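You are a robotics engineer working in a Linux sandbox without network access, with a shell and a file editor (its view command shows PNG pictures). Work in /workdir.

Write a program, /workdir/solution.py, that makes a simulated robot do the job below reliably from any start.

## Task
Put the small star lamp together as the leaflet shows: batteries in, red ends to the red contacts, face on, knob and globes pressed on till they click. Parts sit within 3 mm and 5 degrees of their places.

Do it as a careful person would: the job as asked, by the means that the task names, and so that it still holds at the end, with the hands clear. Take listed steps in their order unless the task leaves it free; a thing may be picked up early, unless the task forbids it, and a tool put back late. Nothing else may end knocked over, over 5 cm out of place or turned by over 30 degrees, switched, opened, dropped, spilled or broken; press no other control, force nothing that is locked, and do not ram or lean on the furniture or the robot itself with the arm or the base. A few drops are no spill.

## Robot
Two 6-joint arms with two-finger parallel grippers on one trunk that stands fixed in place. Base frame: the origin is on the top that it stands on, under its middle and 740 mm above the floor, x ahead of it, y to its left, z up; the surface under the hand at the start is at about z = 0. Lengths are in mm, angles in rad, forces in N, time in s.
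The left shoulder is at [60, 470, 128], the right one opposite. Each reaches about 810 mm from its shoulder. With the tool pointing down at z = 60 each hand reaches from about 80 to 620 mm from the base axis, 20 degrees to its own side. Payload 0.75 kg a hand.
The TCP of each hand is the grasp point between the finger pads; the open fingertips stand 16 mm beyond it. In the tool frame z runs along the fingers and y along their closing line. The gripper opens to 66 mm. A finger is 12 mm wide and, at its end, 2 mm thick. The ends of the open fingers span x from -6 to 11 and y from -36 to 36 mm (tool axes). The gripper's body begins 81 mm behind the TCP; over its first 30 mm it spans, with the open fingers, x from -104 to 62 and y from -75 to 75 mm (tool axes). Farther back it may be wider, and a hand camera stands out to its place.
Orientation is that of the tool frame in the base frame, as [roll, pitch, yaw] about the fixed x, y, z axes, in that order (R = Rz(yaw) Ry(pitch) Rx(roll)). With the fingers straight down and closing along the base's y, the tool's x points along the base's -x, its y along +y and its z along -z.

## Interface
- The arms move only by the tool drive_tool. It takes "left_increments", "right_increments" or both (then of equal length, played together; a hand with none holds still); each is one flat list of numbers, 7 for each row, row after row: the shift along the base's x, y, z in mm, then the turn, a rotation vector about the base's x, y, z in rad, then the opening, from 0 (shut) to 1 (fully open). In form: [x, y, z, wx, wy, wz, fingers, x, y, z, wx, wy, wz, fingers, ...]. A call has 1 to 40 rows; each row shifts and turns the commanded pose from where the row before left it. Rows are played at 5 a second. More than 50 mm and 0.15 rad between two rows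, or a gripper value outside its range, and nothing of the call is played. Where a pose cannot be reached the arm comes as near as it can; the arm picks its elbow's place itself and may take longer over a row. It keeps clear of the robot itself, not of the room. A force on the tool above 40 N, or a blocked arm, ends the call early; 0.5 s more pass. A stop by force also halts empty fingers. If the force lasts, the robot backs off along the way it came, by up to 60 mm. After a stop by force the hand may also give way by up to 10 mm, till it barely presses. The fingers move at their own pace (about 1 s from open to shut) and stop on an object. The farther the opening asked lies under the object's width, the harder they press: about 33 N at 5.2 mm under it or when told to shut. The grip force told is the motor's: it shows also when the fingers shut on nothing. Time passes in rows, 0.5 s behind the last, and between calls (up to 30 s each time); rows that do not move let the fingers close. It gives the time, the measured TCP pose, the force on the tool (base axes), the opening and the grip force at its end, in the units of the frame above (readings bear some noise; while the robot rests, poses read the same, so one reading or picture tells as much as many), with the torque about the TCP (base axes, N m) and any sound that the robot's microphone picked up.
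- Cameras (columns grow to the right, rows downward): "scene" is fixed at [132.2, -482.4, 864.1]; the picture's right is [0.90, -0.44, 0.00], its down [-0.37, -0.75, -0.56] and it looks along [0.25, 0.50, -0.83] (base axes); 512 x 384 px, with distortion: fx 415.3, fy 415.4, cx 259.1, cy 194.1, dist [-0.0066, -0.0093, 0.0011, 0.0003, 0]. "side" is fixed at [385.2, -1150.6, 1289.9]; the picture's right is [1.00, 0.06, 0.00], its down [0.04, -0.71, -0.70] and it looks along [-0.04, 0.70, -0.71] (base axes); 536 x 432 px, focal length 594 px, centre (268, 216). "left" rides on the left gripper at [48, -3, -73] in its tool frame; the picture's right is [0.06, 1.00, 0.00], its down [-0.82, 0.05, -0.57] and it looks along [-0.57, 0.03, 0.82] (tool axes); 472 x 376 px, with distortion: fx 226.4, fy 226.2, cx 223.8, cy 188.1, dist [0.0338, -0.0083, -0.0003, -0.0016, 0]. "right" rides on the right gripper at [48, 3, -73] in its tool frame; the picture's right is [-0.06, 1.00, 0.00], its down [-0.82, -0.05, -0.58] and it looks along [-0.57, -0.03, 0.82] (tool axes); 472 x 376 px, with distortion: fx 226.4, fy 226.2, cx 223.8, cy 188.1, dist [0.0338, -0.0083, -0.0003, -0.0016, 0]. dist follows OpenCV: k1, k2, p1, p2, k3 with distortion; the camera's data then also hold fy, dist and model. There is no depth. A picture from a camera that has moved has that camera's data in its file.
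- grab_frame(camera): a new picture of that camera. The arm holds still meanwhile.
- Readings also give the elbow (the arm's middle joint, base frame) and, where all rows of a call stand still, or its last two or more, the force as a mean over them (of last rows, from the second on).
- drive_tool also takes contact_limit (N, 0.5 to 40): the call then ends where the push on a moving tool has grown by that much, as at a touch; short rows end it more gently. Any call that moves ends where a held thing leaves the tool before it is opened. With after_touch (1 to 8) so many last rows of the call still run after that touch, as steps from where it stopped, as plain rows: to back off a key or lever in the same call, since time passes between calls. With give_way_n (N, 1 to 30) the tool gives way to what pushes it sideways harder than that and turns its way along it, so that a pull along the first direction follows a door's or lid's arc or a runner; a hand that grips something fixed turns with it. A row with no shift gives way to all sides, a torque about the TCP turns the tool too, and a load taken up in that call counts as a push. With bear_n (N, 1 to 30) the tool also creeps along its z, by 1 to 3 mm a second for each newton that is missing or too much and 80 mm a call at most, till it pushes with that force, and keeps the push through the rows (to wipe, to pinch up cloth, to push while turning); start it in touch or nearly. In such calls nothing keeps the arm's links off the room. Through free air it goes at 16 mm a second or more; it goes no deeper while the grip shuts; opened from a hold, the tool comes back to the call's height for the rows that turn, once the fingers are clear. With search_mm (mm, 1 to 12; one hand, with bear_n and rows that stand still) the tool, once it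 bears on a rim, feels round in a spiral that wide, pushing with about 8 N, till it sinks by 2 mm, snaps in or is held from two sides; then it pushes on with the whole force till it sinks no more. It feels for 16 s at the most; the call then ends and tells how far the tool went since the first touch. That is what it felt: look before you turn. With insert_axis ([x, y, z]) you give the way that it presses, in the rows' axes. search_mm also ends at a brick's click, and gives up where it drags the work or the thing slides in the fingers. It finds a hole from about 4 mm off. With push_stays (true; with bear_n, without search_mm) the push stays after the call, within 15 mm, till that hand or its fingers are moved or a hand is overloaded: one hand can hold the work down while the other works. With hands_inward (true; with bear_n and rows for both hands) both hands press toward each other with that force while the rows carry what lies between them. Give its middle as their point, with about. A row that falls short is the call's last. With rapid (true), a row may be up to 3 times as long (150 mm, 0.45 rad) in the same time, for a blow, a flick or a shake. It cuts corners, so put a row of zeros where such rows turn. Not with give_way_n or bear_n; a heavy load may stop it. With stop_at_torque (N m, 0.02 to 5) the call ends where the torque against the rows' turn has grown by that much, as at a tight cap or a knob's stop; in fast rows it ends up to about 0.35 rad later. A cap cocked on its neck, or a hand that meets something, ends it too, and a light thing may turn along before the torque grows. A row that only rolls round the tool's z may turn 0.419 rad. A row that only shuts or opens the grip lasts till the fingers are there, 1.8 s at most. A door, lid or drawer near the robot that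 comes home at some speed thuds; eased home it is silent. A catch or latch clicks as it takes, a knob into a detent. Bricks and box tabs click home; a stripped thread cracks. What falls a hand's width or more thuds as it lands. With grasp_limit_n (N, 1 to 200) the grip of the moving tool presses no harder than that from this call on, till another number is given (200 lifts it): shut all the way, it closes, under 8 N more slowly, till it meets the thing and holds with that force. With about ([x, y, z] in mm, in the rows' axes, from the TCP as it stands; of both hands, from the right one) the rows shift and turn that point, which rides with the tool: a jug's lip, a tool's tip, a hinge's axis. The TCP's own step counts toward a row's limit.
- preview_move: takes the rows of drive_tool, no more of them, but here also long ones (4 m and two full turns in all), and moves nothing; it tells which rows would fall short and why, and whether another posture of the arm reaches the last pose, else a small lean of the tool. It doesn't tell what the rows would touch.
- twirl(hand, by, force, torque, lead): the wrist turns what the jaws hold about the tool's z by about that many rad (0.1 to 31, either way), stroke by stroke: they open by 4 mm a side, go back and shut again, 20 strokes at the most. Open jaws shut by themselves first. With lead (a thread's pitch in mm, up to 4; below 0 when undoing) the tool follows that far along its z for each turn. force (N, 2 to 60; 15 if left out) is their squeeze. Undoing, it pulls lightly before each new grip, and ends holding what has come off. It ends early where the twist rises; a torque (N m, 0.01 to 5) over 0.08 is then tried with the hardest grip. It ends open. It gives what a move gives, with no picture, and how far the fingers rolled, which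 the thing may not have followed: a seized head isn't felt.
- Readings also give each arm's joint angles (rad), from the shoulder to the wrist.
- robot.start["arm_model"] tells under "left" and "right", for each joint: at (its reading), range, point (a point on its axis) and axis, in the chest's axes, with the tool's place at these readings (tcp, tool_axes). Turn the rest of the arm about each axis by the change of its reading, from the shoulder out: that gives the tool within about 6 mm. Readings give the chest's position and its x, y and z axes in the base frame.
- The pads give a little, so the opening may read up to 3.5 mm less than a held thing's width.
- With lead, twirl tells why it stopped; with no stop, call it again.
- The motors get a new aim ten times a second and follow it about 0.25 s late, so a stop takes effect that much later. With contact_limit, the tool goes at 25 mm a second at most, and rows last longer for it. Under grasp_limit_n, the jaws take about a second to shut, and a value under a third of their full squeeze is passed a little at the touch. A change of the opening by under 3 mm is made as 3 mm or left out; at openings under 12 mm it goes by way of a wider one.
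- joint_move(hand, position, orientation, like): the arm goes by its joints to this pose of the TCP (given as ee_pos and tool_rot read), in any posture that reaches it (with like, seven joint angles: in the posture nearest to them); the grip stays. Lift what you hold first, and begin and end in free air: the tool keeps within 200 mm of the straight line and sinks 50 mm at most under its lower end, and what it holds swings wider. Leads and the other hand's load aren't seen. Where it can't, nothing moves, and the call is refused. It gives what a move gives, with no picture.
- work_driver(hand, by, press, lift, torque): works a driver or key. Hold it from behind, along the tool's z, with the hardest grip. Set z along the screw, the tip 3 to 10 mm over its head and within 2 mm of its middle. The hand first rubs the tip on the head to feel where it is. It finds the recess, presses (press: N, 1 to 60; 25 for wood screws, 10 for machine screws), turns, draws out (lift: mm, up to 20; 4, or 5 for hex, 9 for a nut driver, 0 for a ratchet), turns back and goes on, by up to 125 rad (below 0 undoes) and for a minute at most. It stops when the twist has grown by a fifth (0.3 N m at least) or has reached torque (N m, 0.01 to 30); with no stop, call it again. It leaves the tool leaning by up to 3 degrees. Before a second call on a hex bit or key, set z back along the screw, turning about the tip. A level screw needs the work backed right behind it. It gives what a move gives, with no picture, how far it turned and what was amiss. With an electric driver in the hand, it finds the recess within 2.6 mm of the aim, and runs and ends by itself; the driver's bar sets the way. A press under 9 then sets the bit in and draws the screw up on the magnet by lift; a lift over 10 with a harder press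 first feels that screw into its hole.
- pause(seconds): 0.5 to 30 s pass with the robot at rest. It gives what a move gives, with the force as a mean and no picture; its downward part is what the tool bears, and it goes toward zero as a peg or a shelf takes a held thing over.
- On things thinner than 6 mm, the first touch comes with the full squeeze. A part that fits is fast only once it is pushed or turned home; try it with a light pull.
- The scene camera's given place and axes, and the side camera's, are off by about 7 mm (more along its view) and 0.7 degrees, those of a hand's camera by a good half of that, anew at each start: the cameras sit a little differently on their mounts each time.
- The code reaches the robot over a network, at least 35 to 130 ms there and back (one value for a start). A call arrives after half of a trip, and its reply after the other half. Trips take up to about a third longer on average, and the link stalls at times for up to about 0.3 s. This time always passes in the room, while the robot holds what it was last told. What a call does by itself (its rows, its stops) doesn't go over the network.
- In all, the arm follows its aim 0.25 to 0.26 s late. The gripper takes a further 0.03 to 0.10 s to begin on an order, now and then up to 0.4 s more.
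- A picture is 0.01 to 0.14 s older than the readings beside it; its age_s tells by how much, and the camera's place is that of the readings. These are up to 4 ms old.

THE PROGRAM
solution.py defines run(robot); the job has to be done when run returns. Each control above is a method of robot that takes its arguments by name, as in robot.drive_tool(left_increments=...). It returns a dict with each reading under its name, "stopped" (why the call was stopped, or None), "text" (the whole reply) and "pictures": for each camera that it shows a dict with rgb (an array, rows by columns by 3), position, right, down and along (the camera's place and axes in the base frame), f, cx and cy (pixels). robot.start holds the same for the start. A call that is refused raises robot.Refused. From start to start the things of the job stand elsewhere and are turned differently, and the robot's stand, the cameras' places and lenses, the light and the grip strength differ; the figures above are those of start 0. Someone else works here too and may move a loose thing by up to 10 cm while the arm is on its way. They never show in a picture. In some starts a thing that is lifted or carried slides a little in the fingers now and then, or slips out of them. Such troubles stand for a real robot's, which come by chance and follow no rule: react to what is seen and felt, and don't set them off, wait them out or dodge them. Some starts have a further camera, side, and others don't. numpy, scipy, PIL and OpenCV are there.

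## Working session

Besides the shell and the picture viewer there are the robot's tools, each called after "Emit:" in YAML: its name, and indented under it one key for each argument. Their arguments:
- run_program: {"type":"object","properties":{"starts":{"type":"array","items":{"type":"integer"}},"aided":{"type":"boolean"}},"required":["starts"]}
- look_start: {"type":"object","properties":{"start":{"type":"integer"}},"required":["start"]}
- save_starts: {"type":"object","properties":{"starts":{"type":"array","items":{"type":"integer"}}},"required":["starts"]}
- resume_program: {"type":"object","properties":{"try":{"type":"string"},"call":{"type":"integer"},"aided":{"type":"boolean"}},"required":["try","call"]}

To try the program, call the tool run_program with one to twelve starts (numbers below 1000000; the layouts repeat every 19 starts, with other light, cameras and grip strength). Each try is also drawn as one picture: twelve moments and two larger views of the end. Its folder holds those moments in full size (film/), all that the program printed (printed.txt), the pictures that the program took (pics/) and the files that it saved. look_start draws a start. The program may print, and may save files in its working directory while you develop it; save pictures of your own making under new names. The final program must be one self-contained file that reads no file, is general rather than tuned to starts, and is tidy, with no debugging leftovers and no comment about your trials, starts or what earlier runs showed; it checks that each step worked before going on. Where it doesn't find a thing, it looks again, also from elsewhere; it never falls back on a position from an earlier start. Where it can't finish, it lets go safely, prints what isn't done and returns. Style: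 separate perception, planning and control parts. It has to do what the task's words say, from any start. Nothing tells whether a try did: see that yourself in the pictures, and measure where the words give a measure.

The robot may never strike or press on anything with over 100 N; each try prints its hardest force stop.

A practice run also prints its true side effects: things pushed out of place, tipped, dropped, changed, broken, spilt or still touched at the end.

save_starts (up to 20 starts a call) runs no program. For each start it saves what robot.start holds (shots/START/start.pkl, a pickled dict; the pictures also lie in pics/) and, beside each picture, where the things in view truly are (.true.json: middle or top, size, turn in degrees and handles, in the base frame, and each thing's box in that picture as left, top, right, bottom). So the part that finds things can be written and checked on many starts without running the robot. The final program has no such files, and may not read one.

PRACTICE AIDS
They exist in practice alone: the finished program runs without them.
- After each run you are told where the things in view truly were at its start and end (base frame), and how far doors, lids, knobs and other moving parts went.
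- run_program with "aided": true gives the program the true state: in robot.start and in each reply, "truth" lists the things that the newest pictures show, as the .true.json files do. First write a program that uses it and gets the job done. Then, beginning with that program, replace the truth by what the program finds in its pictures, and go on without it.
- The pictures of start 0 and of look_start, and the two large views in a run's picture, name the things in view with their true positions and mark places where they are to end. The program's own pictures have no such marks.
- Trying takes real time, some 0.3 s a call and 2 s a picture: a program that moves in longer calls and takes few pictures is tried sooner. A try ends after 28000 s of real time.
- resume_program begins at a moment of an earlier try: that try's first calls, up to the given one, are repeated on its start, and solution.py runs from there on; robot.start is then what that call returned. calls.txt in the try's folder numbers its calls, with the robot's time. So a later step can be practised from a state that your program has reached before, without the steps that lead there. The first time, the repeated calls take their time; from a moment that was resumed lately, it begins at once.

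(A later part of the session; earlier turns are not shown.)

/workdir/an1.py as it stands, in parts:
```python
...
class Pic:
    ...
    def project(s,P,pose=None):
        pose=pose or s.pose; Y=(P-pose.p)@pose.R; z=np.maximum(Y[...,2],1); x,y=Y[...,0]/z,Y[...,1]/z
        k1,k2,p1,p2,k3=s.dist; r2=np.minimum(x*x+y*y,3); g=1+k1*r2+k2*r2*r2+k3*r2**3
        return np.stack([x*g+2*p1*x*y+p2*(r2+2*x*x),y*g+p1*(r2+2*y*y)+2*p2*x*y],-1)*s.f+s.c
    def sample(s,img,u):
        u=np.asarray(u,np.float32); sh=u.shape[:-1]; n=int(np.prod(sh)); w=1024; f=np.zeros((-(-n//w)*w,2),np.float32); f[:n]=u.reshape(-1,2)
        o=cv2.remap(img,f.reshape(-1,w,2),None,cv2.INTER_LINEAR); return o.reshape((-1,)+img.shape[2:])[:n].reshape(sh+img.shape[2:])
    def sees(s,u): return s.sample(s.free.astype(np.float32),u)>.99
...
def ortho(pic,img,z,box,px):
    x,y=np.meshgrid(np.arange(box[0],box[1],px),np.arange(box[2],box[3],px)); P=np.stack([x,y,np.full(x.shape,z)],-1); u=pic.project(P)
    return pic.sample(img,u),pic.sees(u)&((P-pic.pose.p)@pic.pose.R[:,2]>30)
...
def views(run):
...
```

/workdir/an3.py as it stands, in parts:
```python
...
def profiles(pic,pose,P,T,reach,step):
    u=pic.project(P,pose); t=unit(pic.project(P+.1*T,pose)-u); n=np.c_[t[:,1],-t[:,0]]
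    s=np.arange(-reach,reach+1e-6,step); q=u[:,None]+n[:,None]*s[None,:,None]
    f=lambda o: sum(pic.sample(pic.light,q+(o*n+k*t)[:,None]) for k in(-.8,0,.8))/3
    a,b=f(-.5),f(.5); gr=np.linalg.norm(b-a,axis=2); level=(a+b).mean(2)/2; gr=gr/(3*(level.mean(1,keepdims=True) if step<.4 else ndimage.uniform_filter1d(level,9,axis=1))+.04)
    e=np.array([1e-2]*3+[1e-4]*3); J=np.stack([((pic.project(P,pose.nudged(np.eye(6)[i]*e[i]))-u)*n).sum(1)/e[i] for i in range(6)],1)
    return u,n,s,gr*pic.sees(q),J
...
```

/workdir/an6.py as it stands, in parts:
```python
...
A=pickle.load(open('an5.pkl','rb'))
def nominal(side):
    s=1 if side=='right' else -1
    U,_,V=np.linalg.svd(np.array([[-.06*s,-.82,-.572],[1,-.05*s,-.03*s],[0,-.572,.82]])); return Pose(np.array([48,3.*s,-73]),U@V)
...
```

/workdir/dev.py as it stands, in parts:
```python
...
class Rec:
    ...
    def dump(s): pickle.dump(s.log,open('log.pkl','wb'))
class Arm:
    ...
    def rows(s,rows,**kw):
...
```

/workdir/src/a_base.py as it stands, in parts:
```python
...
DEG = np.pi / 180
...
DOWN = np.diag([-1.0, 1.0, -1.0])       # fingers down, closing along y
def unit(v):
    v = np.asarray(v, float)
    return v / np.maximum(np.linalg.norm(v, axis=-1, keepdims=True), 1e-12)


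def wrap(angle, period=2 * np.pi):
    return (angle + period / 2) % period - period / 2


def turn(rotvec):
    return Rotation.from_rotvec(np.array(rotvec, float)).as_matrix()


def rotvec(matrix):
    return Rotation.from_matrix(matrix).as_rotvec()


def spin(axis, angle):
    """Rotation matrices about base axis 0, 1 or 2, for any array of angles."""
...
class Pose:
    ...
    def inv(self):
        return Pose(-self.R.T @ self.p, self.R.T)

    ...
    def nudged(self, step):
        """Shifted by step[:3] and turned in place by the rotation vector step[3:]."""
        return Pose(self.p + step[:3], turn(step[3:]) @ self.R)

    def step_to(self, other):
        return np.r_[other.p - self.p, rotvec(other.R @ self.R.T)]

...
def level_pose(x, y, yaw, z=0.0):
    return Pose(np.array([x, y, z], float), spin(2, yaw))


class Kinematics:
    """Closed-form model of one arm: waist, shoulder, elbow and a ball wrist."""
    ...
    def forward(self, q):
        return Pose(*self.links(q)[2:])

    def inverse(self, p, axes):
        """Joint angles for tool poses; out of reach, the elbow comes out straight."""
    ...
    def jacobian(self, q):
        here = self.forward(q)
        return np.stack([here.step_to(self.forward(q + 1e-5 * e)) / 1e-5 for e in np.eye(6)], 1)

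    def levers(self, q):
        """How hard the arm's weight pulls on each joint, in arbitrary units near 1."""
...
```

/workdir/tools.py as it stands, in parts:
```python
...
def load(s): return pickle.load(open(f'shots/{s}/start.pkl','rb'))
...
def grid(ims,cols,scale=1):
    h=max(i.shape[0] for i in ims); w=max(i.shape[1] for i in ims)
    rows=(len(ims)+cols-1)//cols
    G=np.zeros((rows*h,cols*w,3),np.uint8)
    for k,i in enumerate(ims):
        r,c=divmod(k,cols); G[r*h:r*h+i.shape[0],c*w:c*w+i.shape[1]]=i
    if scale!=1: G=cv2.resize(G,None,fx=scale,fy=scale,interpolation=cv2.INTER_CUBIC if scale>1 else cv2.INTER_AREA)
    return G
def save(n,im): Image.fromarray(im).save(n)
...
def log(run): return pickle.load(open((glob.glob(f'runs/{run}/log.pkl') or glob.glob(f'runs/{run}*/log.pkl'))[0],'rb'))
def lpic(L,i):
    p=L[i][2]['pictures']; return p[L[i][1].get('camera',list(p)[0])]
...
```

```bash
cd /workdir && cat > an8.py <<'EOF'
from an1 import *
D=[]
for s in [0,1,2,5,6,8,11,13,15,16,17,18]:
    L=log('006_start%d'%s); K={a:Kinematics(L[0][2]['arm_model'][a],np.array(L[0][2]['chest position'])) for a in('left','right')}
    rd=lambda r,a: Pose(np.array(r[a+'_ee_pos']),Rotation.from_euler('xyz',r[a+'_tool_rot']).as_matrix())
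    cmd={a:rd(L[0][2],a) for a in K}; bad={a:False for a in K}
    for i,(n,k,r) in enumerate(L):
        if n!='drive_tool': continue
        a=list(k)[0].split('_')[0]; rows=np.reshape(k[a+'_increments'],(-1,7)); q0=K[a].inverse(cmd[a].p,cmd[a].R)
        for row in rows: cmd[a]=cmd[a].nudged(row[:6])
        if r['stopped'] or 'reach' in r['text']: cmd[a]=rd(r,a); bad[a]=True; print(s,i,'reset'); continue
        q=K[a].inverse(cmd[a].p,cmd[a].R); m=rd(r,a); qm=K[a].inverse(m.p,m.R)
        D.append((s,a,i,q,wrap(qm-q),q-q0,K[a].levers(q),bad[a],np.array(r[a+'_force']),r['time_s']))
pickle.dump(D,open('an8.pkl','wb'))
for j in range(6):
    print('joint',j+1)
    out=[]
    for s in sorted({d[0] for d in D}):
        for a in('right','left'):
            E=[d for d in D if d[0]==s and d[1]==a and abs(d[5][j])>3*DEG and not d[7]]
            e=np.array([d[4][j] for d in E])/DEG; sg=np.array([np.sign(d[5][j]) for d in E]); lv=np.array([d[6][j] for d in E])
            Xm=np.c_[np.ones(len(e)),lv,-sg,-sg*abs(lv)]; b=np.linalg.solve(Xm.T@Xm+np.diag([0,.01,0,.3]),Xm.T@e); out.append(np.r_[b,np.std(e-Xm@b)])
    out=np.array(out); print('  mean',out.mean(0),'sd',out.std(0))
EOF
python3 an8.py
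```

```text
joint 1
  mean [0.1  0.   0.16 0.   0.48] sd [0.17 0.   0.06 0.   0.14]
joint 2
  mean [-0.87  0.87  0.32  0.15  0.6 ] sd [0.59 0.41 0.58 0.4  0.16]
joint 3
  mean [ 2.75 -3.37  0.6  -0.21  0.96] sd [3.57 3.49 0.69 0.78 0.33]
joint 4
  mean [-0.13  1.59  0.1   0.07  0.91] sd [0.29 1.54 0.31 0.76 0.16]
joint 5
  mean [ 0.91  1.27  0.26 -0.33  0.98] sd [0.51 1.75 0.27 0.6  0.21]
joint 6
  mean [-0.04  0.    0.04  0.    0.79] sd [0.14 0.   0.19 0.   0.23]
```

```bash
cd /workdir && cat > an9.py <<'EOF'
from an1 import *
D=pickle.load(open('an8.pkl','rb')); L=log('006_start0'); K={a:Kinematics(L[0][2]['arm_model'][a],np.array(L[0][2]['chest position'])) for a in('left','right')}
allb=[];RES=[]
for s in sorted({d[0] for d in D}):
  L=log('006_start%d'%s)
  for a in('right','left'):
    E=[d for d in D if d[0]==s and d[1]==a and not d[7]]; rows=[];y=[];J_=[]
    for d in E:
        Ji=np.linalg.inv(K[a].jacobian(d[3])); Ji[:,:3]/=DEG
        for j in range(6):
            if abs(d[5][j])<3*DEG: continue
            x=np.zeros(6+18); x[:6]=Ji[j]; x[6+j]=d[6][j]; x[12+j]=-np.sign(d[5][j]); x[18+j]=-np.sign(d[5][j])*abs(d[6][j]); rows.append(x); y.append(d[4][j]/DEG); J_.append((j,d[2],d[5][j]/DEG,d[3][j],d[6][j]))
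    Xm=np.array(rows);y=np.array(y); w=np.ones(len(y))
    for it in range(5):
        b=np.linalg.solve(Xm.T@(Xm*w[:,None])+np.diag([1e-4]*6+[.01]*6+[0]*6+[.1]*6),Xm.T@(w*y)); r=y-Xm@b; w=1/(1+(r/.3)**2)
    j=np.array(J_)[:,0]; allb.append(b); RES+= [(s,*q,rr) for q,rr in zip(J_,r)]
    r0=Rotation.from_euler('xyz',L[0][2][a+'_tool_rot']).as_matrix()
    if s<6: print(s,a[0],b[:6],rotvec(DOWN@r0.T)/DEG,'| g',b[7:11],'f',b[12:18],'res',np.array([r[j==k].std() for k in range(6)]))
allb=np.array(allb); print(allb.mean(0)[6:].reshape(3,6)); print(allb.std(0)[6:].reshape(3,6))
RES=np.array(RES); print([np.round(np.percentile(abs(RES[RES[:,1]==j,-1]),[50,90,99]),2) for j in range(6)])
EOF
python3 an9.py
```

```text
0 r [-3.84 -4.39  4.3  -0.04  0.43 -0.1 ] [ 0.72 -0.8  -0.21] | g [ 0.87 -0.69  0.89  2.42] f [ 0.3   0.31 -0.16  0.4  -0.38  0.29] res [0.44 0.47 0.64 1.01 0.78 0.68]
0 l [-2.64  3.45  6.47 -0.31  0.81  0.07] [-1.18 -0.63  0.38] | g [ 0.65 -0.36  1.36  1.81] f [ 0.11  0.1   0.57 -0.14  0.42  0.1 ] res [0.53 0.67 0.91 1.15 1.25 0.84]
1 r [ 1.5   5.02  7.49  1.21 -0.26  0.16] [ 0.72 -0.69 -0.27] | g [0.17 2.19 4.34 2.4 ] f [ 0.13 -0.94  0.75 -0.11  0.34  0.06] res [0.36 0.86 1.43 0.72 0.85 0.61]
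1 l [ 2.56 -0.82  8.91 -0.56  0.01  0.26] [-1.01 -0.8   0.38] | g [0.28 0.92 2.18 0.89] f [-0.02  0.18  0.63 -0.13  0.14  0.08] res [0.59 0.61 0.81 0.99 1.05 0.79]
2 r [-3.45 -2.73  6.01  0.07 -0.08 -0.05] [ 0.32 -0.86 -0.21] | g [ 0.93 -0.14 -0.1   3.02] f [ 0.3   0.15  0.52  0.64 -0.11  0.36] res [0.36 0.4  0.57 0.72 0.79 0.52]
2 l [-1.36  1.15  2.78  0.1  -0.33 -0.01] [-0.09 -1.2  -0.03] | g [ 0.64 -0.05  1.59  1.74] f [ 0.11 -0.13  0.54  0.1   0.14  0.17] res [0.33 0.45 0.83 0.92 0.88 0.73]
5 r [ 1.23  3.87  9.1   1.27 -0.22 -0.01] [ 0.9  -0.91 -0.33] | g [0.33 1.56 4.92 2.84] f [ 0.21 -0.15  0.53 -0.06  0.27  0.31] res [0.4  1.   1.77 0.87 1.   0.71]
5 l [ 3.27 -1.54 12.1  -0.81 -0.16  0.03] [-1.13 -0.68  0.44] | g [0.21 1.37 2.67 0.01] f [ 0.1  -0.01  0.53 -0.14  0.38  0.4 ] res [0.69 0.68 0.82 1.07 1.08 1.01]
[[ 0.    0.59  0.27  1.13  1.73  0.  ]
 [ 0.16 -0.19  0.39  0.17  0.19  0.25]
 [ 0.    0.48  0.02  0.16 -0.13  0.  ]]
[[0.   0.26 0.81 1.87 1.33 0.  ]
 [0.11 0.43 0.23 0.4  0.33 0.11]
 [0.   0.34 0.21 0.38 0.28 0.  ]]
[array([0.28, 0.75, 1.51]), array([0.34, 0.97, 1.68]), array([0.5 , 1.47, 2.8 ]), array([0.58, 1.63, 2.67]), array([0.61, 1.74, 2.83]), array([0.35, 1.28, 2.12])]
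```

```bash
cd /workdir && cat > an10.py <<'EOF'
from an1 import *
L=log('006_start1'); K={a:Kinematics(L[0][2]['arm_model'][a],np.array(L[0][2]['chest position'])) for a in('left','right')}
rd=lambda r,a: Pose(np.array(r[a+'_ee_pos']),Rotation.from_euler('xyz',r[a+'_tool_rot']).as_matrix())
cmd={a:rd(L[0][2],a) for a in K}; t=0
for i,(n,k,r) in enumerate(L[:58]):
    if n!='drive_tool': continue
    a=list(k)[0].split('_')[0]; rows=np.reshape(k[a+'_increments'],(-1,7)); q0=K[a].inverse(cmd[a].p,cmd[a].R)
    for row in rows: cmd[a]=cmd[a].nudged(row[:6])
    q=K[a].inverse(cmd[a].p,cmd[a].R); m=rd(r,a); qm=K[a].inverse(m.p,m.R); e=cmd[a].step_to(m)
    print(i,len(rows),round(r['time_s']-t-.2*len(rows),1),np.round(e[:3],1),np.round(e[3:]/DEG,1),'dq',np.round((q-q0)/DEG).astype(int),'e',np.round(wrap(qm-q)/DEG,1),round(q[4],2)); t=r['time_s']
EOF
python3 an10.py; cat k4.py | head -40
```

```text
1 13 0.6 [-0.1 -0.9  6.7] [-0.8  0.4 -0. ] dq [ 49 -46  48   0  -3  48] e [ 0.5  0.3 -1.5 -0.9  1.6  0.4] 1.64
2 8 0.5 [-0.6 -1.6 -2.1] [ 0.1  0.6 -0.7] dq [ 16  23 -22   2   3 -29] e [-0.3 -0.5  1.2  0.6 -0.5  0.5] 1.88
4 8 0.6 [ 0.9  2.9 -6.1] [-0.8  0.5  0.4] dq [-14 -10  14   6  -2  32] e [ 0.2  1.2 -0.6 -0.1  0.3 -0.1] 1.84
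6 5 0.7 [-1.6 -3.8 -1.7] [ 0.1  0.4 -0.4] dq [-14   3  -4  -5   0 -15] e [-0.4 -0.7  1.5  0.3 -0.5 -0. ] 1.83
8 6 0.6 [ 0.2 -0.1  0.3] [ 1.   0.7 -0.5] dq [-17  -1   5  -5   1 -48] e [-0.6  0.3 -0.4  1.1  0.5  0.1] 1.85
10 6 0.6 [2.8 1.  1.3] [ 0.6  0.7 -0.4] dq [ 10 -21  26   2   5  10] e [-0.6  0.7 -1.   0.8  0.6 -0.2] 1.94
12 6 0.6 [0.7 0.6 4.9] [ 0.4  0.1 -0.1] dq [ 24 -18  18   8  -2  25] e [-0.3  0.  -1.   0.3  0.7 -0. ] 1.91
14 10 0.6 [ 0.3 -4.3 -1.4] [-0.8 -0.4 -0.3] dq [  8  15 -16   7 -18  67] e [ 0.1 -0.4  0.6 -0.8  0.2  0.4] 1.6
16 28 0.7 [-0.1  1.1  0.5] [-2.   1.1 -0.3] dq [  12  -10    9  -25   -2 -198] e [-0.3  1.6 -1.8  0.5  2.3 -0.3] 1.57
18 35 0.6 [-3.4 -2.  -3.2] [-1.7  0.3  0.2] dq [-33  29 -30  17  -2 238] e [ 0.6  0.2  0.2 -1.1  1.   0.4] 1.53
20 24 0.6 [-4.2  0.1 -2.7] [ 0.2  2.  -0.1] dq [ -17    7   -5   -7    5 -197] e [-0.2  0.5 -0.2  1.   1.5 -0.1] 1.61
22 14 0.7 [ 0.2 -3.4 -2.7] [-0.3  0.1  0. ] dq [ 25 -19  36   8 -11 113] e [-0.3 -0.1  0.7 -0.1 -0.3 -0.3] 1.42
24 6 0.6 [-2.9 -4.  -4.3] [ 0.2  0.3 -0.4] dq [-18  21 -30  -3  11 -17] e [-0.4 -0.7  2.   0.3 -1.1 -0.2] 1.61
26 10 0.6 [-0.1 -2.7  1.2] [-0.2 -0.5 -0.1] dq [ 30 -34  46  13 -10  26] e [ 0.1 -0.6  0.3 -0.5  0.2  0.5] 1.43
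28 6 0.6 [-4.7 -2.8 -2.2] [-0.2  0.1 -0.1] dq [ -6   5 -25 -18  10  -2] e [ 0.4 -0.8  1.3 -0.  -0.3  0.5] 1.6
29 30 0.6 [-3.3 -0.2 -5.1] [-2.7  0.8  0.1] dq [  -2   54  -63   19    1 -222] e [ 0.6  3.7 -6.6 -0.9  5.   2. ] 1.61
31 9 0.6 [  0.9  -0.9 -13.2] [-2.7  1.9  0.6] dq [  7 -18  25 -17  -9  60] e [-0.3  2.8 -2.6  0.4  3.1 -0.7] 1.45
33 9 0.6 [  1.   -1.1 -11. ] [-1.8  1.8  0.2] dq [  4 -10  21   3 -14  59] e [-0.5  1.8 -1.   0.9  1.7 -0.7] 1.2
35 6 0.7 [-3.1 -0.8 -4.3] [-0.7  1.7  0.1] dq [-12  23 -42  18  37   2] e [-0.1  0.7 -0.2  1.   1.   0.4] 1.84
37 7 0.6 [ -1.8  -1.2 -13.6] [-1.2  1.8  0.5] dq [ 17 -16  28 -28 -26  25] e [-0.4  1.1  0.6  1.4  0.1 -0.9] 1.39
39 4 0.6 [-3.2 -2.9 -4.8] [-0.8  1.3  0.5] dq [ 9  3 -5 -9  7 11] e [-0.2 -0.1  0.8  1.2  0.2 -0.7] 1.52
41 4 0.6 [ -2.1  -0.6 -11.8] [-1.7  1.3  0.5] dq [ -6  -8  14   6 -15   0] e [-0.1  1.3 -0.2  0.9  0.8 -0.8] 1.26
43 8 0.6 [-1.9 -3.6 -5.2] [-0.3  1.1  0.1] dq [-19  21 -32  27  24  11] e [-0.3 -0.6  2.3  0.7 -0.7 -0.6] 1.67
45 8 0.6 [ -2.   -0.3 -10.9] [-1.2  1.2  0.8] dq [ 27 -26  46 -41 -37  20] e [-0.2  1.   0.2  1.4 -0.2 -1.4] 1.03
47 10 0.7 [-3.6 -2.8 -3.8] [-0.3  0.4  0. ] dq [-22  13 -25  36  22  14] e [ 0.1 -0.6  1.8  0.2 -0.7 -0.1] 1.41
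49 9 0.6 [-1.8 -3.7 -5. ] [-0.9 -0.5 -0.2] dq [  0   9 -12   6   5  50] e [ 0.3 -0.8  2.2 -0.9 -1.   0.1] 1.5
51 9 0.6 [  0.7  -1.9 -13.9] [-2.6 -0.1 -0.4] dq [  8 -20  29 -10 -28  58] e [ 0.3  1.5 -0.4 -1.6  1.1  1.2] 1.01
53 5 0.6 [-0.1 -0.3 -7. ] [-2.  -0.4  0.2] dq [ -9  22 -40  13  32   6] e [ 0.5  1.7 -2.3 -1.5  1.9  0.8] 1.56
55 5 0.6 [ -1.2   0.3 -14.8] [-2.6 -0.1  0.1] dq [ 14 -10  16 -21 -10   1] e [ 0.5  2.1 -1.2 -1.   1.5  0.3] 1.4
57 12 0.6 [-0.1  1.5 -2.3] [-0.2 -0.2 -0.2] dq [-16 -39  41   0  11 -94] e [ 0.3  0.2  0.2 -0.3 -0.4  0.5] 1.6
from kin import *
import sys
for run in sys.argv[1:]:
    L=log(run); side='right'; K=Kin(L[0][2],side); p,R,q0=state(L[0][2],side); out=[]
    for i,(n,kw,r) in enumerate(L):
        if n=='drive_tool' and side+'_increments' in kw:
            for row in np.reshape(kw[side+'_increments'],(-1,7)): p=p+row[:3]; R=Rot.from_rotvec(row[3:6]).as_matrix()@R
            pm,Rm,q=state(r,side); qc=K.ik(p,R,q); out.append(np.degrees(np.r_[qc,q,K.ik(pm,Rm,q)]))
    out=np.array(out)
    for b in range(2):
        for j in range(6):
            o=out[b*97+1+16*j:b*97+17+16*j]; print(run,b,j,o[:,j]-o[:,6+j],'noise',(o[:,6+j]-o[:,12+j]).std().round(3),'others',np.delete(o[:,6:12].std(0),j).max().round(3))
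```

```bash
cd /workdir && cat > plot.py <<'EOF'
import numpy as np, cv2
from tools import grid, save
def scat(x,y,c=None,title='',w=400,h=300,yl=None):
    x=np.asarray(x,float);y=np.asarray(y,float); a=np.full((h,w,3),255,np.uint8); x0,x1=x.min(),x.max()+1e-9; y0,y1=yl or (y.min(),y.max()+1e-9)
    cols=[(200,0,0),(0,0,220),(0,150,0),(200,120,0),(150,0,150),(0,150,150)]
    if y0<0<y1: v=int(h-20-(0-y0)/(y1-y0)*(h-40)); cv2.line(a,(0,v),(w,v),(200,200,200))
    for i in range(len(x)): cv2.circle(a,(int(10+(x[i]-x0)/(x1-x0)*(w-20)),int(np.clip(h-20-(y[i]-y0)/(y1-y0)*(h-40),0,h-1))),2,cols[int(c[i])%6 if c is not None else 0],-1)
    cv2.putText(a,'%s y[%.2f,%.2f]'%(title,y0,y1),(5,13),0,.45,(0,0,0)); cv2.putText(a,'x[%.2f,%.2f]'%(x0,x1),(5,h-4),0,.45,(0,0,0)); cv2.rectangle(a,(0,0),(w-1,h-1),(0,0,0)); return a
EOF
cat > an11.py <<'EOF'
from an1 import *
from plot import *
D=[]
for s in [0,1,2,5,6,8,11,13,15,16,17,18]:
    L=log('006_start%d'%s); K={a:Kinematics(L[0][2]['arm_model'][a],np.array(L[0][2]['chest position'])) for a in('left','right')}
    rd=lambda r,a: Pose(np.array(r[a+'_ee_pos']),Rotation.from_euler('xyz',r[a+'_tool_rot']).as_matrix())
    cmd={a:rd(L[0][2],a) for a in K}
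    for i,(n,k,r) in enumerate(L):
        if n!='drive_tool': continue
        a=list(k)[0].split('_')[0]; rows=np.reshape(k[a+'_increments'],(-1,7)); q0=K[a].inverse(cmd[a].p,cmd[a].R)
        for row in rows: cmd[a]=cmd[a].nudged(row[:6])
        q=K[a].inverse(cmd[a].p,cmd[a].R); m=rd(r,a); qm=K[a].inverse(m.p,m.R); e=cmd[a].step_to(m); F=spin(2,q[0])
        D.append(np.r_[q,e[:3]@F,e[3:]@F/DEG,q-q0,K[a].levers(q),cmd[a].p[2],s,wrap(qm-q)/DEG,cmd[a].R[:,2]@F])
D=np.array(D); np.save('an11.npy',D); c=D[:,13]>0
P=[]
for k,n in[(6,'rad'),(8,'z'),(10,'pitch')]:
    for j,m in[(2,'q3'),(4,'q5'),(24,'z'),(32,'tilt out')]: P.append(scat(D[:,j],D[:,k],c,n+' vs '+m))
save('v/a.png',grid(P,4))
EOF
python3 an11.py
```

```text
(no output)
```

View /workdir/v/a.png

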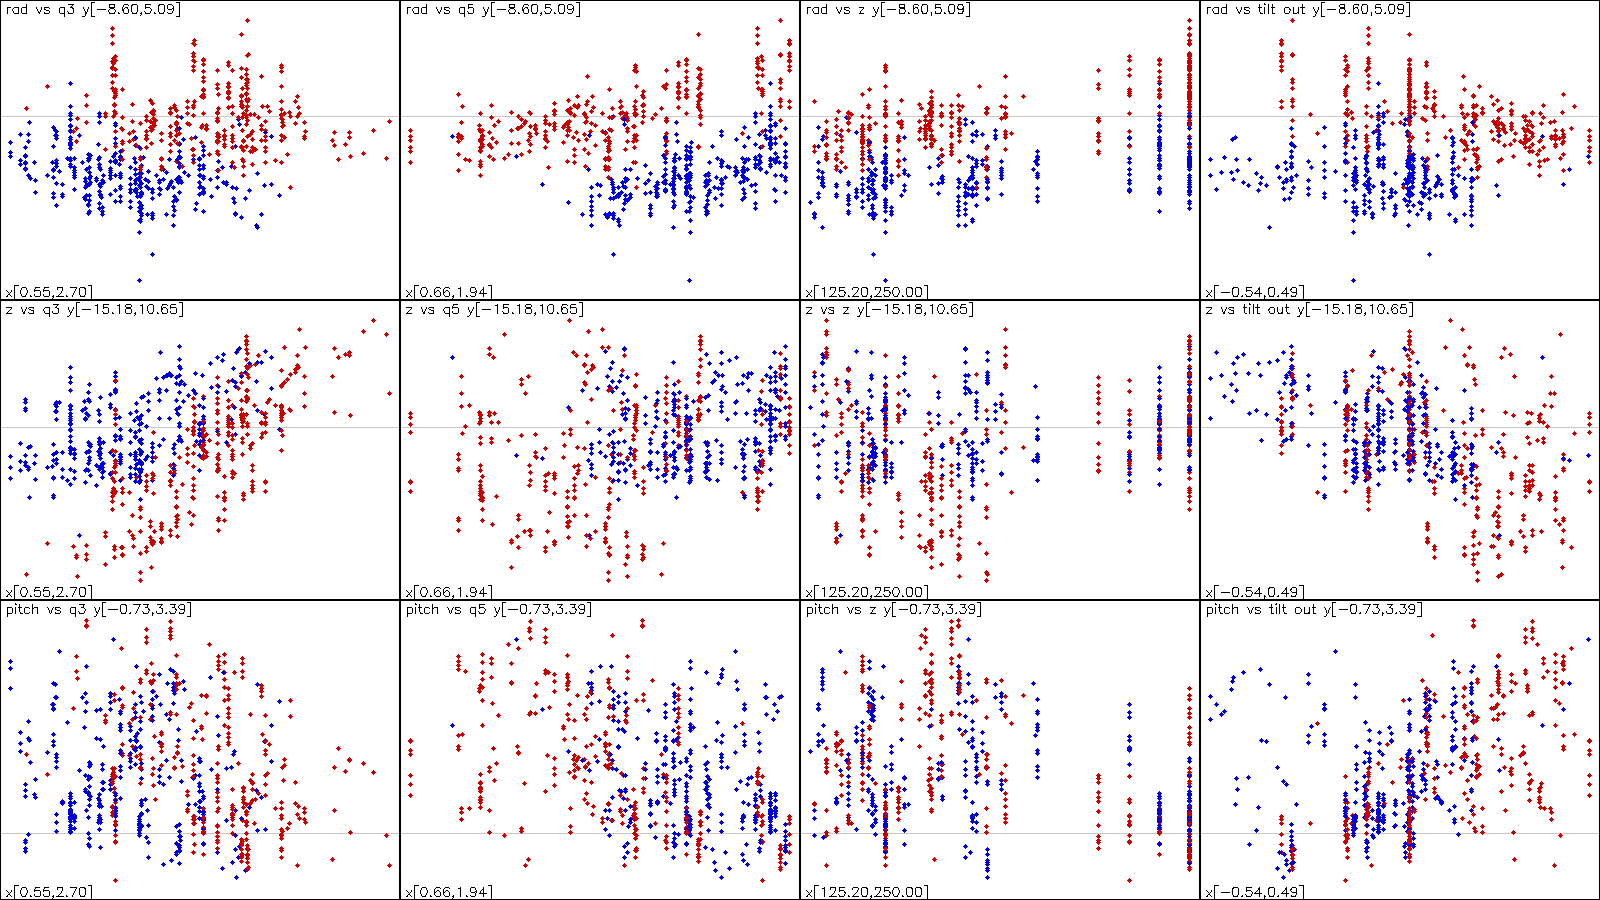

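```bash
cd /workdir && sed -i 's|Ji\[:,:3\]/=DEG|Ji[:,:3]/=DEG; Ji[:,3:]=Ji[:,3:]@K[a].forward(d[3]).R@DOWN.T|' an9.py && python3 an9.py
```

```text
0 r [-1.06 -1.61  7.43  0.87 -0.75 -0.01] [ 0.72 -0.8  -0.21] | g [0.75 0.44 0.21 0.37] f [0.24 0.33 0.39 0.14 0.04 0.35] res [0.25 0.26 0.37 0.14 0.24 0.28]
0 l [-0.75  1.3  11.67 -1.3  -0.7   0.04] [-1.18 -0.63  0.38] | g [0.73 0.38 0.74 0.68] f [0.21 0.37 0.68 0.11 0.05 0.23] res [0.16 0.17 0.26 0.16 0.19 0.2 ]
1 r [-0.98 -0.17  5.96  0.86 -0.73  0.02] [ 0.72 -0.69 -0.27] | g [0.6  0.72 0.21 0.58] f [0.12 0.23 0.85 0.1  0.17 0.31] res [0.18 0.34 0.65 0.12 0.23 0.22]
1 l [ 0.31 -0.88 10.11 -1.12 -0.8  -0.03] [-1.01 -0.8   0.38] | g [0.56 0.68 0.35 0.52] f [0.16 0.34 0.45 0.14 0.17 0.32] res [0.14 0.18 0.29 0.12 0.19 0.19]
2 r [-0.76 -1.08  5.64  0.37 -0.93 -0.08] [ 0.32 -0.86 -0.21] | g [0.7  0.41 0.13 0.97] f [0.21 0.36 0.65 0.11 0.03 0.32] res [0.19 0.21 0.33 0.13 0.23 0.24]
2 l [-0.73  0.1   5.75 -0.04 -1.11  0.01] [-0.09 -1.2  -0.03] | g [0.68 0.45 0.35 1.49] f [ 0.14  0.31  0.69  0.17 -0.    0.3 ] res [0.16 0.16 0.32 0.21 0.21 0.23]
5 r [ 0.11 -0.61  8.45  0.91 -1.01 -0.04] [ 0.9  -0.91 -0.33] | g [0.73 0.47 0.24 0.88] f [0.22 0.55 0.38 0.12 0.02 0.44] res [0.15 0.33 0.63 0.11 0.3  0.16]
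5 l [ 0.73 -0.44 11.27 -1.25 -0.78 -0.01] [-1.13 -0.68  0.44] | g [0.51 0.81 0.65 0.77] f [0.28 0.1  0.41 0.18 0.1  0.49] res [0.16 0.19 0.35 0.12 0.17 0.19]
[[ 0.    0.65  0.55  0.38  0.62  0.  ]
 [ 0.19  0.23  0.5   0.12  0.1   0.33]
 [ 0.    0.26 -0.03  0.07 -0.09  0.  ]]
[[0.   0.08 0.12 0.24 0.38 0.  ]
 [0.05 0.18 0.19 0.05 0.07 0.07]
 [0.   0.11 0.21 0.16 0.23 0.  ]]
[array([0.1 , 0.29, 0.48]), array([0.1 , 0.37, 0.78]), array([0.16, 0.57, 1.47]), array([0.09, 0.21, 0.39]), array([0.12, 0.34, 0.69]), array([0.13, 0.31, 0.59])]
```

```bash
cd /workdir && cat > an12.py <<'EOF'
from an6 import *
from an3 import profiles
Xs=pickle.load(open('an7.pkl','rb')); M=[]
for s in A:
    L=log('006_start%d'%s)
    for i,side in enumerate(('right','left')):
        ps=[lpic(L,j) for j,(n,k,r) in enumerate(L) if n=='grab_frame' and k['camera']==side]
        d=dict(ps[0]); d['rgb']=np.median(np.stack([p['rgb'] for p in ps]),0); pic=Pic(d); pic.free[:]=True
        pic.pose=nominal(side).nudged(Xs[s][4+24*i:][6:12]); M.append((s,side,pic))
pickle.dump(M,open('an12.pkl','wb'))
ims=[]
for s,side,pic in M[:12]:
    a=cv2.resize((255*(pic.rgb/255)**.6).astype(np.uint8),None,fx=6,fy=6,interpolation=cv2.INTER_CUBIC)
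    for sg in(-1,1):
        u=pic.project(np.array([[x,sg*y,16.] for x in(-6,6) for y in(33,35)]))
        for w in u: cv2.circle(a,tuple(np.round(w*6+2.5).astype(int)),2,(255,0,0),-1)
        c=(u.mean(0)*6).astype(int); ims.append(a[c[1]-130:c[1]+130,c[0]-100:c[0]+100])
save('v/a.png',grid(ims,8))
EOF
python3 an12.py
```

```text
(no output)
```

View /workdir/v/a.png

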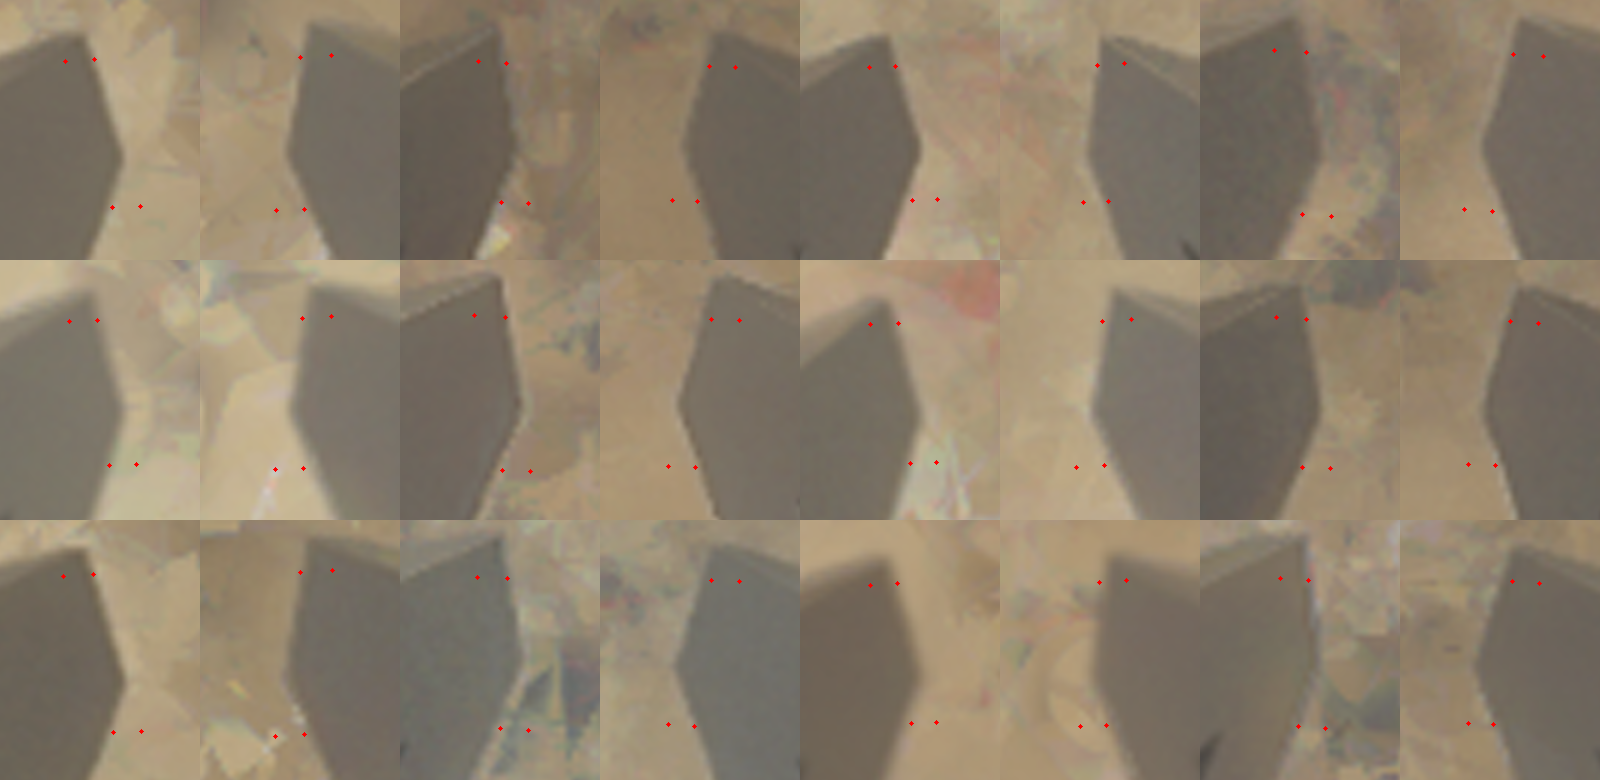

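```bash
cd /workdir && cat > an13.py <<'EOF'
from an6 import *
from an3 import profiles
M=pickle.load(open('an12.pkl','rb'))
# corners of one finger (y>0): tip near, tip far, root of the far inner edge, root of the near outer edge
c0=np.array([[8.5,33,16],[-2.3,33,16],[-18,33,-50],[24,55,-35.]])
def edges(c):
    P=[];T=[]
    for s in(-1,1):
        k=c*[1,s,1]
        for a,b,t in[(0,1,np.linspace(.2,.8,5)),(1,2,np.linspace(.06,1,14)),(0,3,np.linspace(.06,1,12))]:
            P.append(k[a]+(k[b]-k[a])*t[:,None]); T.append(np.tile(unit(k[b]-k[a]),(len(t),1)))
    return np.concatenate(P),np.concatenate(T)
c=c0.copy(); poses=[m[2].pose for m in M]
for reach in(25,12,5,3,2):
    obs=[]
    for (s,side,pic),pose in zip(M,poses):
        P,T=edges(c); u,n,ss,gr,J=profiles(pic,pose,P,T,reach,.25); j=(gr*np.exp(-(ss/reach)**2)).argmax(1)
        ok=(u[:,0]>8)&(u[:,0]<464)&(u[:,1]<368); obs.append((u+n*ss[j][:,None],n,ok))
    S=np.diag(1/np.array([.3,.3,.8,.002,.002,.002])); roll=lambda p,a: Pose(np.zeros(3),spin(2,a))@p
    def f(x):
        cc=x[:12].reshape(4,3); P,T=edges(cc); r=[((cc-c0)/[[3,.5,1],[3,.5,1],[9,3,.1],[9,9,.1]]).ravel()]
        for k,((s,side,pic),(q,n,ok)) in enumerate(zip(M,obs)):
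            d=x[12+7*k:][:7]; e=((pic.project(P,roll(pic.pose.nudged(d[:6]),d[6]))-q)*n).sum(1)[ok]; r+=[np.arcsinh(e/(reach/4))*2,S@d[:6],[d[6]/.007]]
        return np.concatenate(r)
    x=least_squares(f,np.r_[c.ravel(),np.zeros(7*len(M))] if reach==25 else x,x_scale=np.r_[np.ones(12),np.tile([1,1,1,.01,.01,.01,.01],len(M))],max_nfev=8).x
    c=x[:12].reshape(4,3); D=x[12:].reshape(-1,7); poses=[roll(m[2].pose.nudged(d[:6]),d[6]) for m,d in zip(M,D)]
print(c); print(D.std(0)[:3],D.std(0)[3:]/DEG,D.mean(0)[:3]); P,T=edges(c)
E=np.array([np.where(ok,((m[2].project(P,p)-q)*n).sum(1),np.nan) for m,p,(q,n,ok) in zip(M,poses,obs)]); print(np.nanmedian(E,0)); print(np.nanmedian(abs(E)))
ims=[]
for m,p in list(zip(M,poses))[:3]:
    a=(255*(m[2].rgb/255)**.6).astype(np.uint8)
    for u in m[2].project(P,p): cv2.circle(a,tuple(np.round(u).astype(int)),1,(255,0,0),-1)
    ims.append(a)
save('v/a.png',grid(ims,3))
EOF
python3 an13.py 2>&1 | grep -v Warn
```

```text
[[  8.74  33.14  16.88]
 [ -1.19  32.71  15.85]
 [-25.11  39.4  -50.  ]
 [ 19.02  56.3  -35.  ]]
[0.12 0.11 0.59] [0.08 0.05 0.03 0.31] [ 0.    0.01 -0.02]
[ 0.01 -0.    0.03  0.01  0.01 -0.02 -0.01 -0.    0.01  0.01  0.   -0.01  0.01  0.    0.    0.    0.    0.01  0.01 -0.01 -0.01 -0.   -0.01 -0.   -0.   -0.01 -0.   -0.01 -0.04  0.08 -0.27 -0.01  0.01
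  0.   -0.   -0.01 -0.01 -0.03 -0.02 -0.01 -0.   -0.    0.    0.    0.01 -0.    0.   -0.    0.02  0.    0.02  0.02  0.02 -0.01  0.02  0.01 -0.01 -0.    0.01  0.    0.04  0.42]
0.030072181220630892
```

View /workdir/v/a.png

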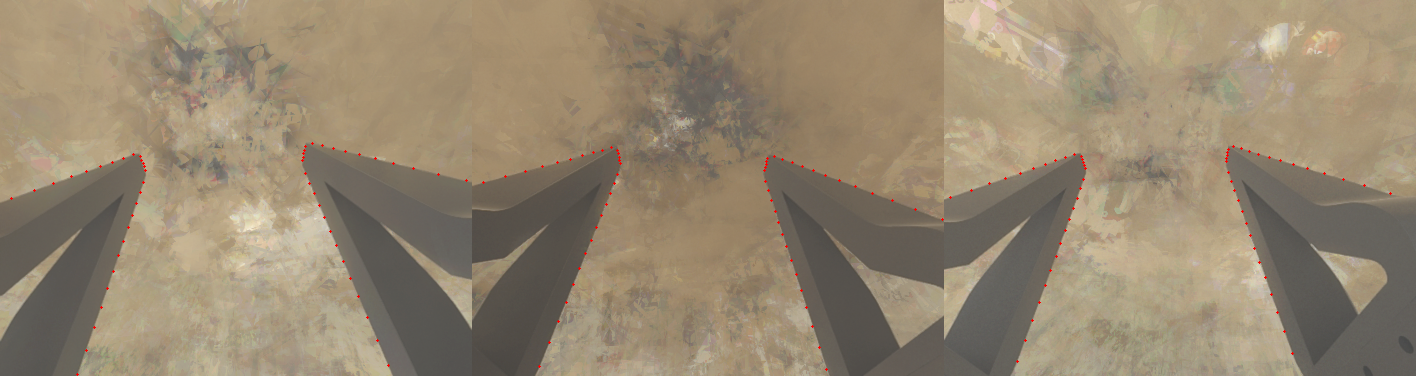

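```bash
cd /workdir && cat > an14.py <<'EOF'
from an6 import *
Xs=pickle.load(open('an7.pkl','rb'))
def calibrated(s):
    L,K,V,T=views('006_start%d'%s); x=Xs[s]; C=A[s][3]; fix=level_pose(C[0],C[1],0)@level_pose(x[0],x[1],x[2],x[3]).inv()
    for v in V:
        y=x[4+24*(v['side']=='left'):][:24]; k=K[v['side']]; q=k.inverse(v['tool'].p,v['tool'].R)
        t=k.forward(q+y[:6]+y[12:18]*k.levers(q)); t=Pose(turn(y[21:24])@(t.p-k.shoulder)+k.shoulder+y[18:21],turn(y[21:24])@t.R)
        v['pic'].pose=fix@t@nominal(v['side']).nudged(y[6:12])
    things={}
    for r in L:
        for t in r[2].get('truth',[]): things[(t['name'],tuple(t['centre']))]=t
    return V,list(things.values())
if __name__=='__main__':
  ims=[]
  for s in [0,2,8,13,15,18]:
    V,TH=calibrated(s); row=[]
    for t in TH:
        if t['name'] not in('lamp globe','dimmer knob','battery'): continue
        c=np.array(t['centre']); W=[v for v in V if v['pic'].sees(v['pic'].project(c+np.array([[0,0,0],[20,0,0],[-20,0,0],[0,20,0],[0,-20,0.]]))).all() and (c-v['pic'].pose.p)@v['pic'].pose.R[:,2]>50]
        pic=min(W,key=lambda v:np.linalg.norm(v['pic'].pose.p-c)/unit(v['pic'].pose.p-c)[2]**2)['pic']
        o,_=ortho(pic,pic.rgb,c[2],[c[0]-35,c[0]+35,c[1]-35,c[1]+35],.4); o=o.astype(np.uint8)[:175,:175].copy(); cv2.circle(o,(87,87),1,(0,255,0),-1); row.append(o)
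    ims+=(row+[row[0]*0]*9)[:9]
  save('v/a.png',grid(ims,9))
EOF
python3 an14.py
```

```text
(no output)
```

View /workdir/v/a.png

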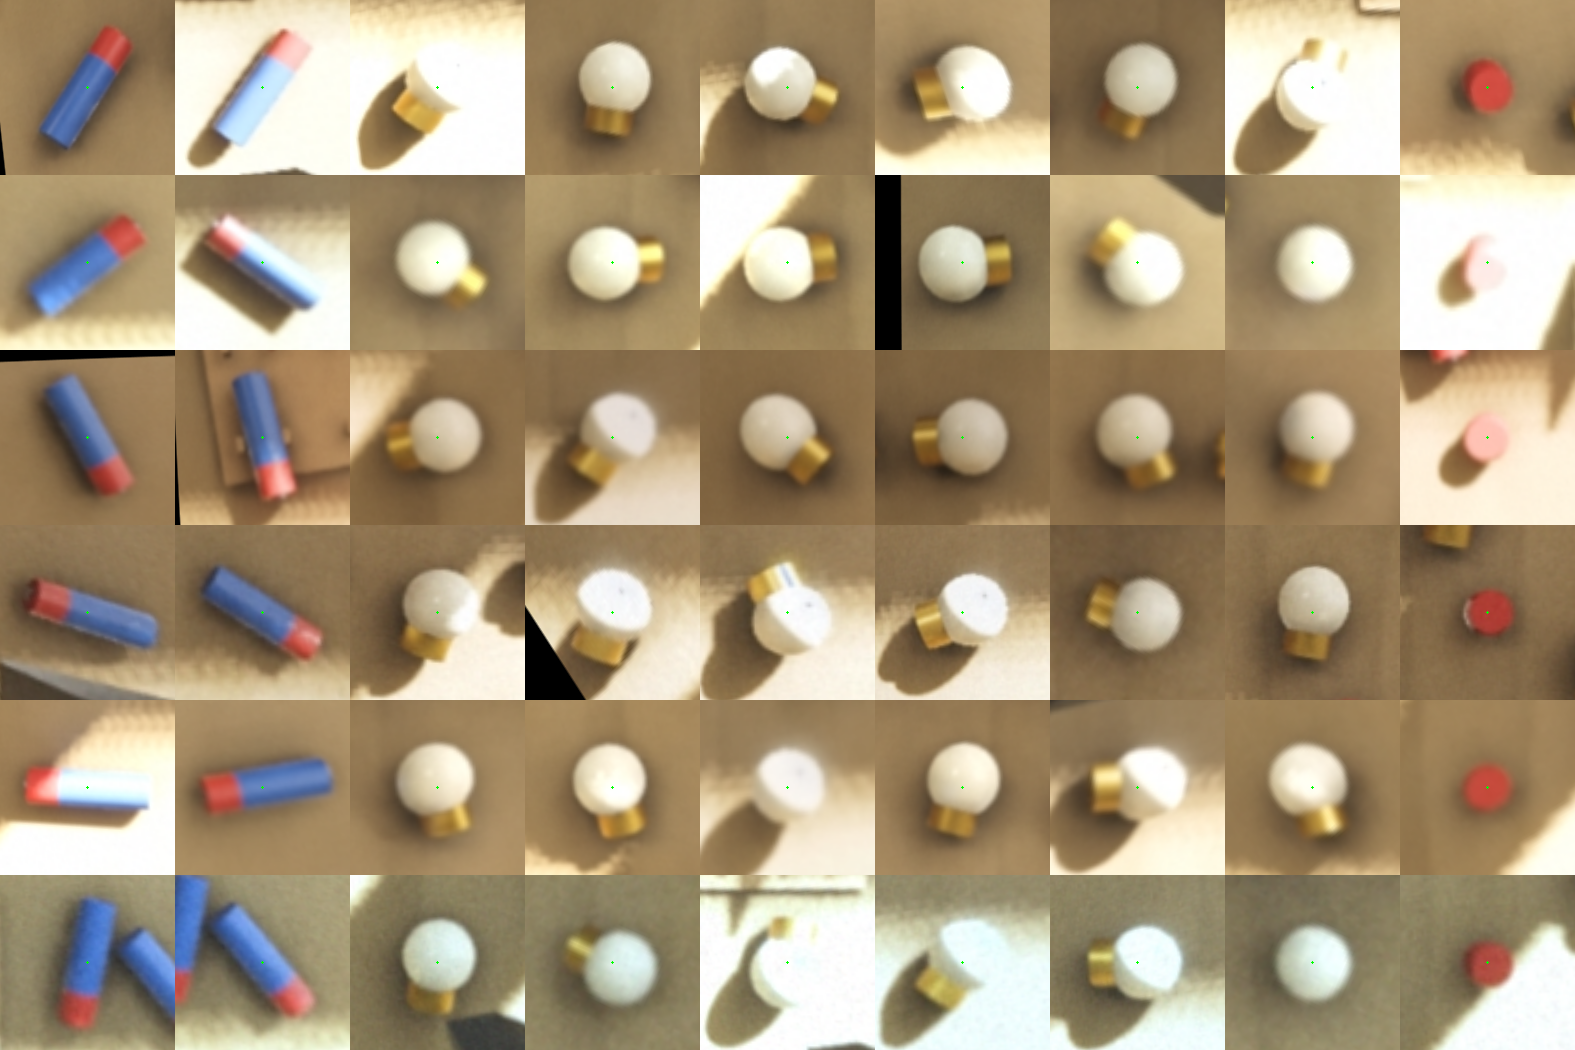

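```bash
cd /workdir && cat > an15.py <<'EOF'
from an14 import *
ims=[]
for s in [0,13,15,18,6]:
    V,TH=calibrated(s); t=[t for t in TH if t['name']=='dimmer knob'][0]; c=np.array(t['centre']); row=[]
    W=[v for v in V if v['pic'].sees(v['pic'].project(c+np.array([[0,0,0],[20,0,0],[-20,0,0],[0,20,0],[0,-20,0.]]))).all() and (c-v['pic'].pose.p)@v['pic'].pose.R[:,2]>50]
    for v in sorted(W,key=lambda v:np.linalg.norm(v['pic'].pose.p-c))[:9]:
        pic=v['pic']; d=unit(c-pic.pose.p); r=unit(np.cross(d,Z)); dn=np.cross(d,r); g=np.linspace(-20,20,175)
        row.append(pic.sample(pic.rgb,pic.project(c+g[None,:,None]*r+g[:,None,None]*dn)).astype(np.uint8))
    ims+=(row+[row[0]*0]*9)[:9]
save('v/a.png',grid(ims,9))
EOF
python3 an15.py; ls runs/003*/pics | head -50 | tr '\n' ' '; ls v
```

```text
000_left.json 000_left.png 000_right.json 000_right.png 000_scene.json 000_scene.png 000_side.json 000_side.png 003_left.json 003_left.png 006_left.json 006_left.png 008_left.json 008_left.png 010_left.json 010_left.png 013_left.json 013_left.png 015_left.json 015_left.png 018_left.json 018_left.png 020_left.json 020_left.png 022_left.json 022_left.png 025_left.json 025_left.png 027_left.json 027_left.png 030_left.json 030_left.png 032_left.json 032_left.png 034_left.json 034_left.png 039_right.json 039_right.png 042_right.json 042_right.png 044_right.json 044_right.png 046_right.json 046_right.png 049_right.json 049_right.png 051_right.json 051_right.png 053_right.json 053_right.png a.png
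b.png
c.png
```

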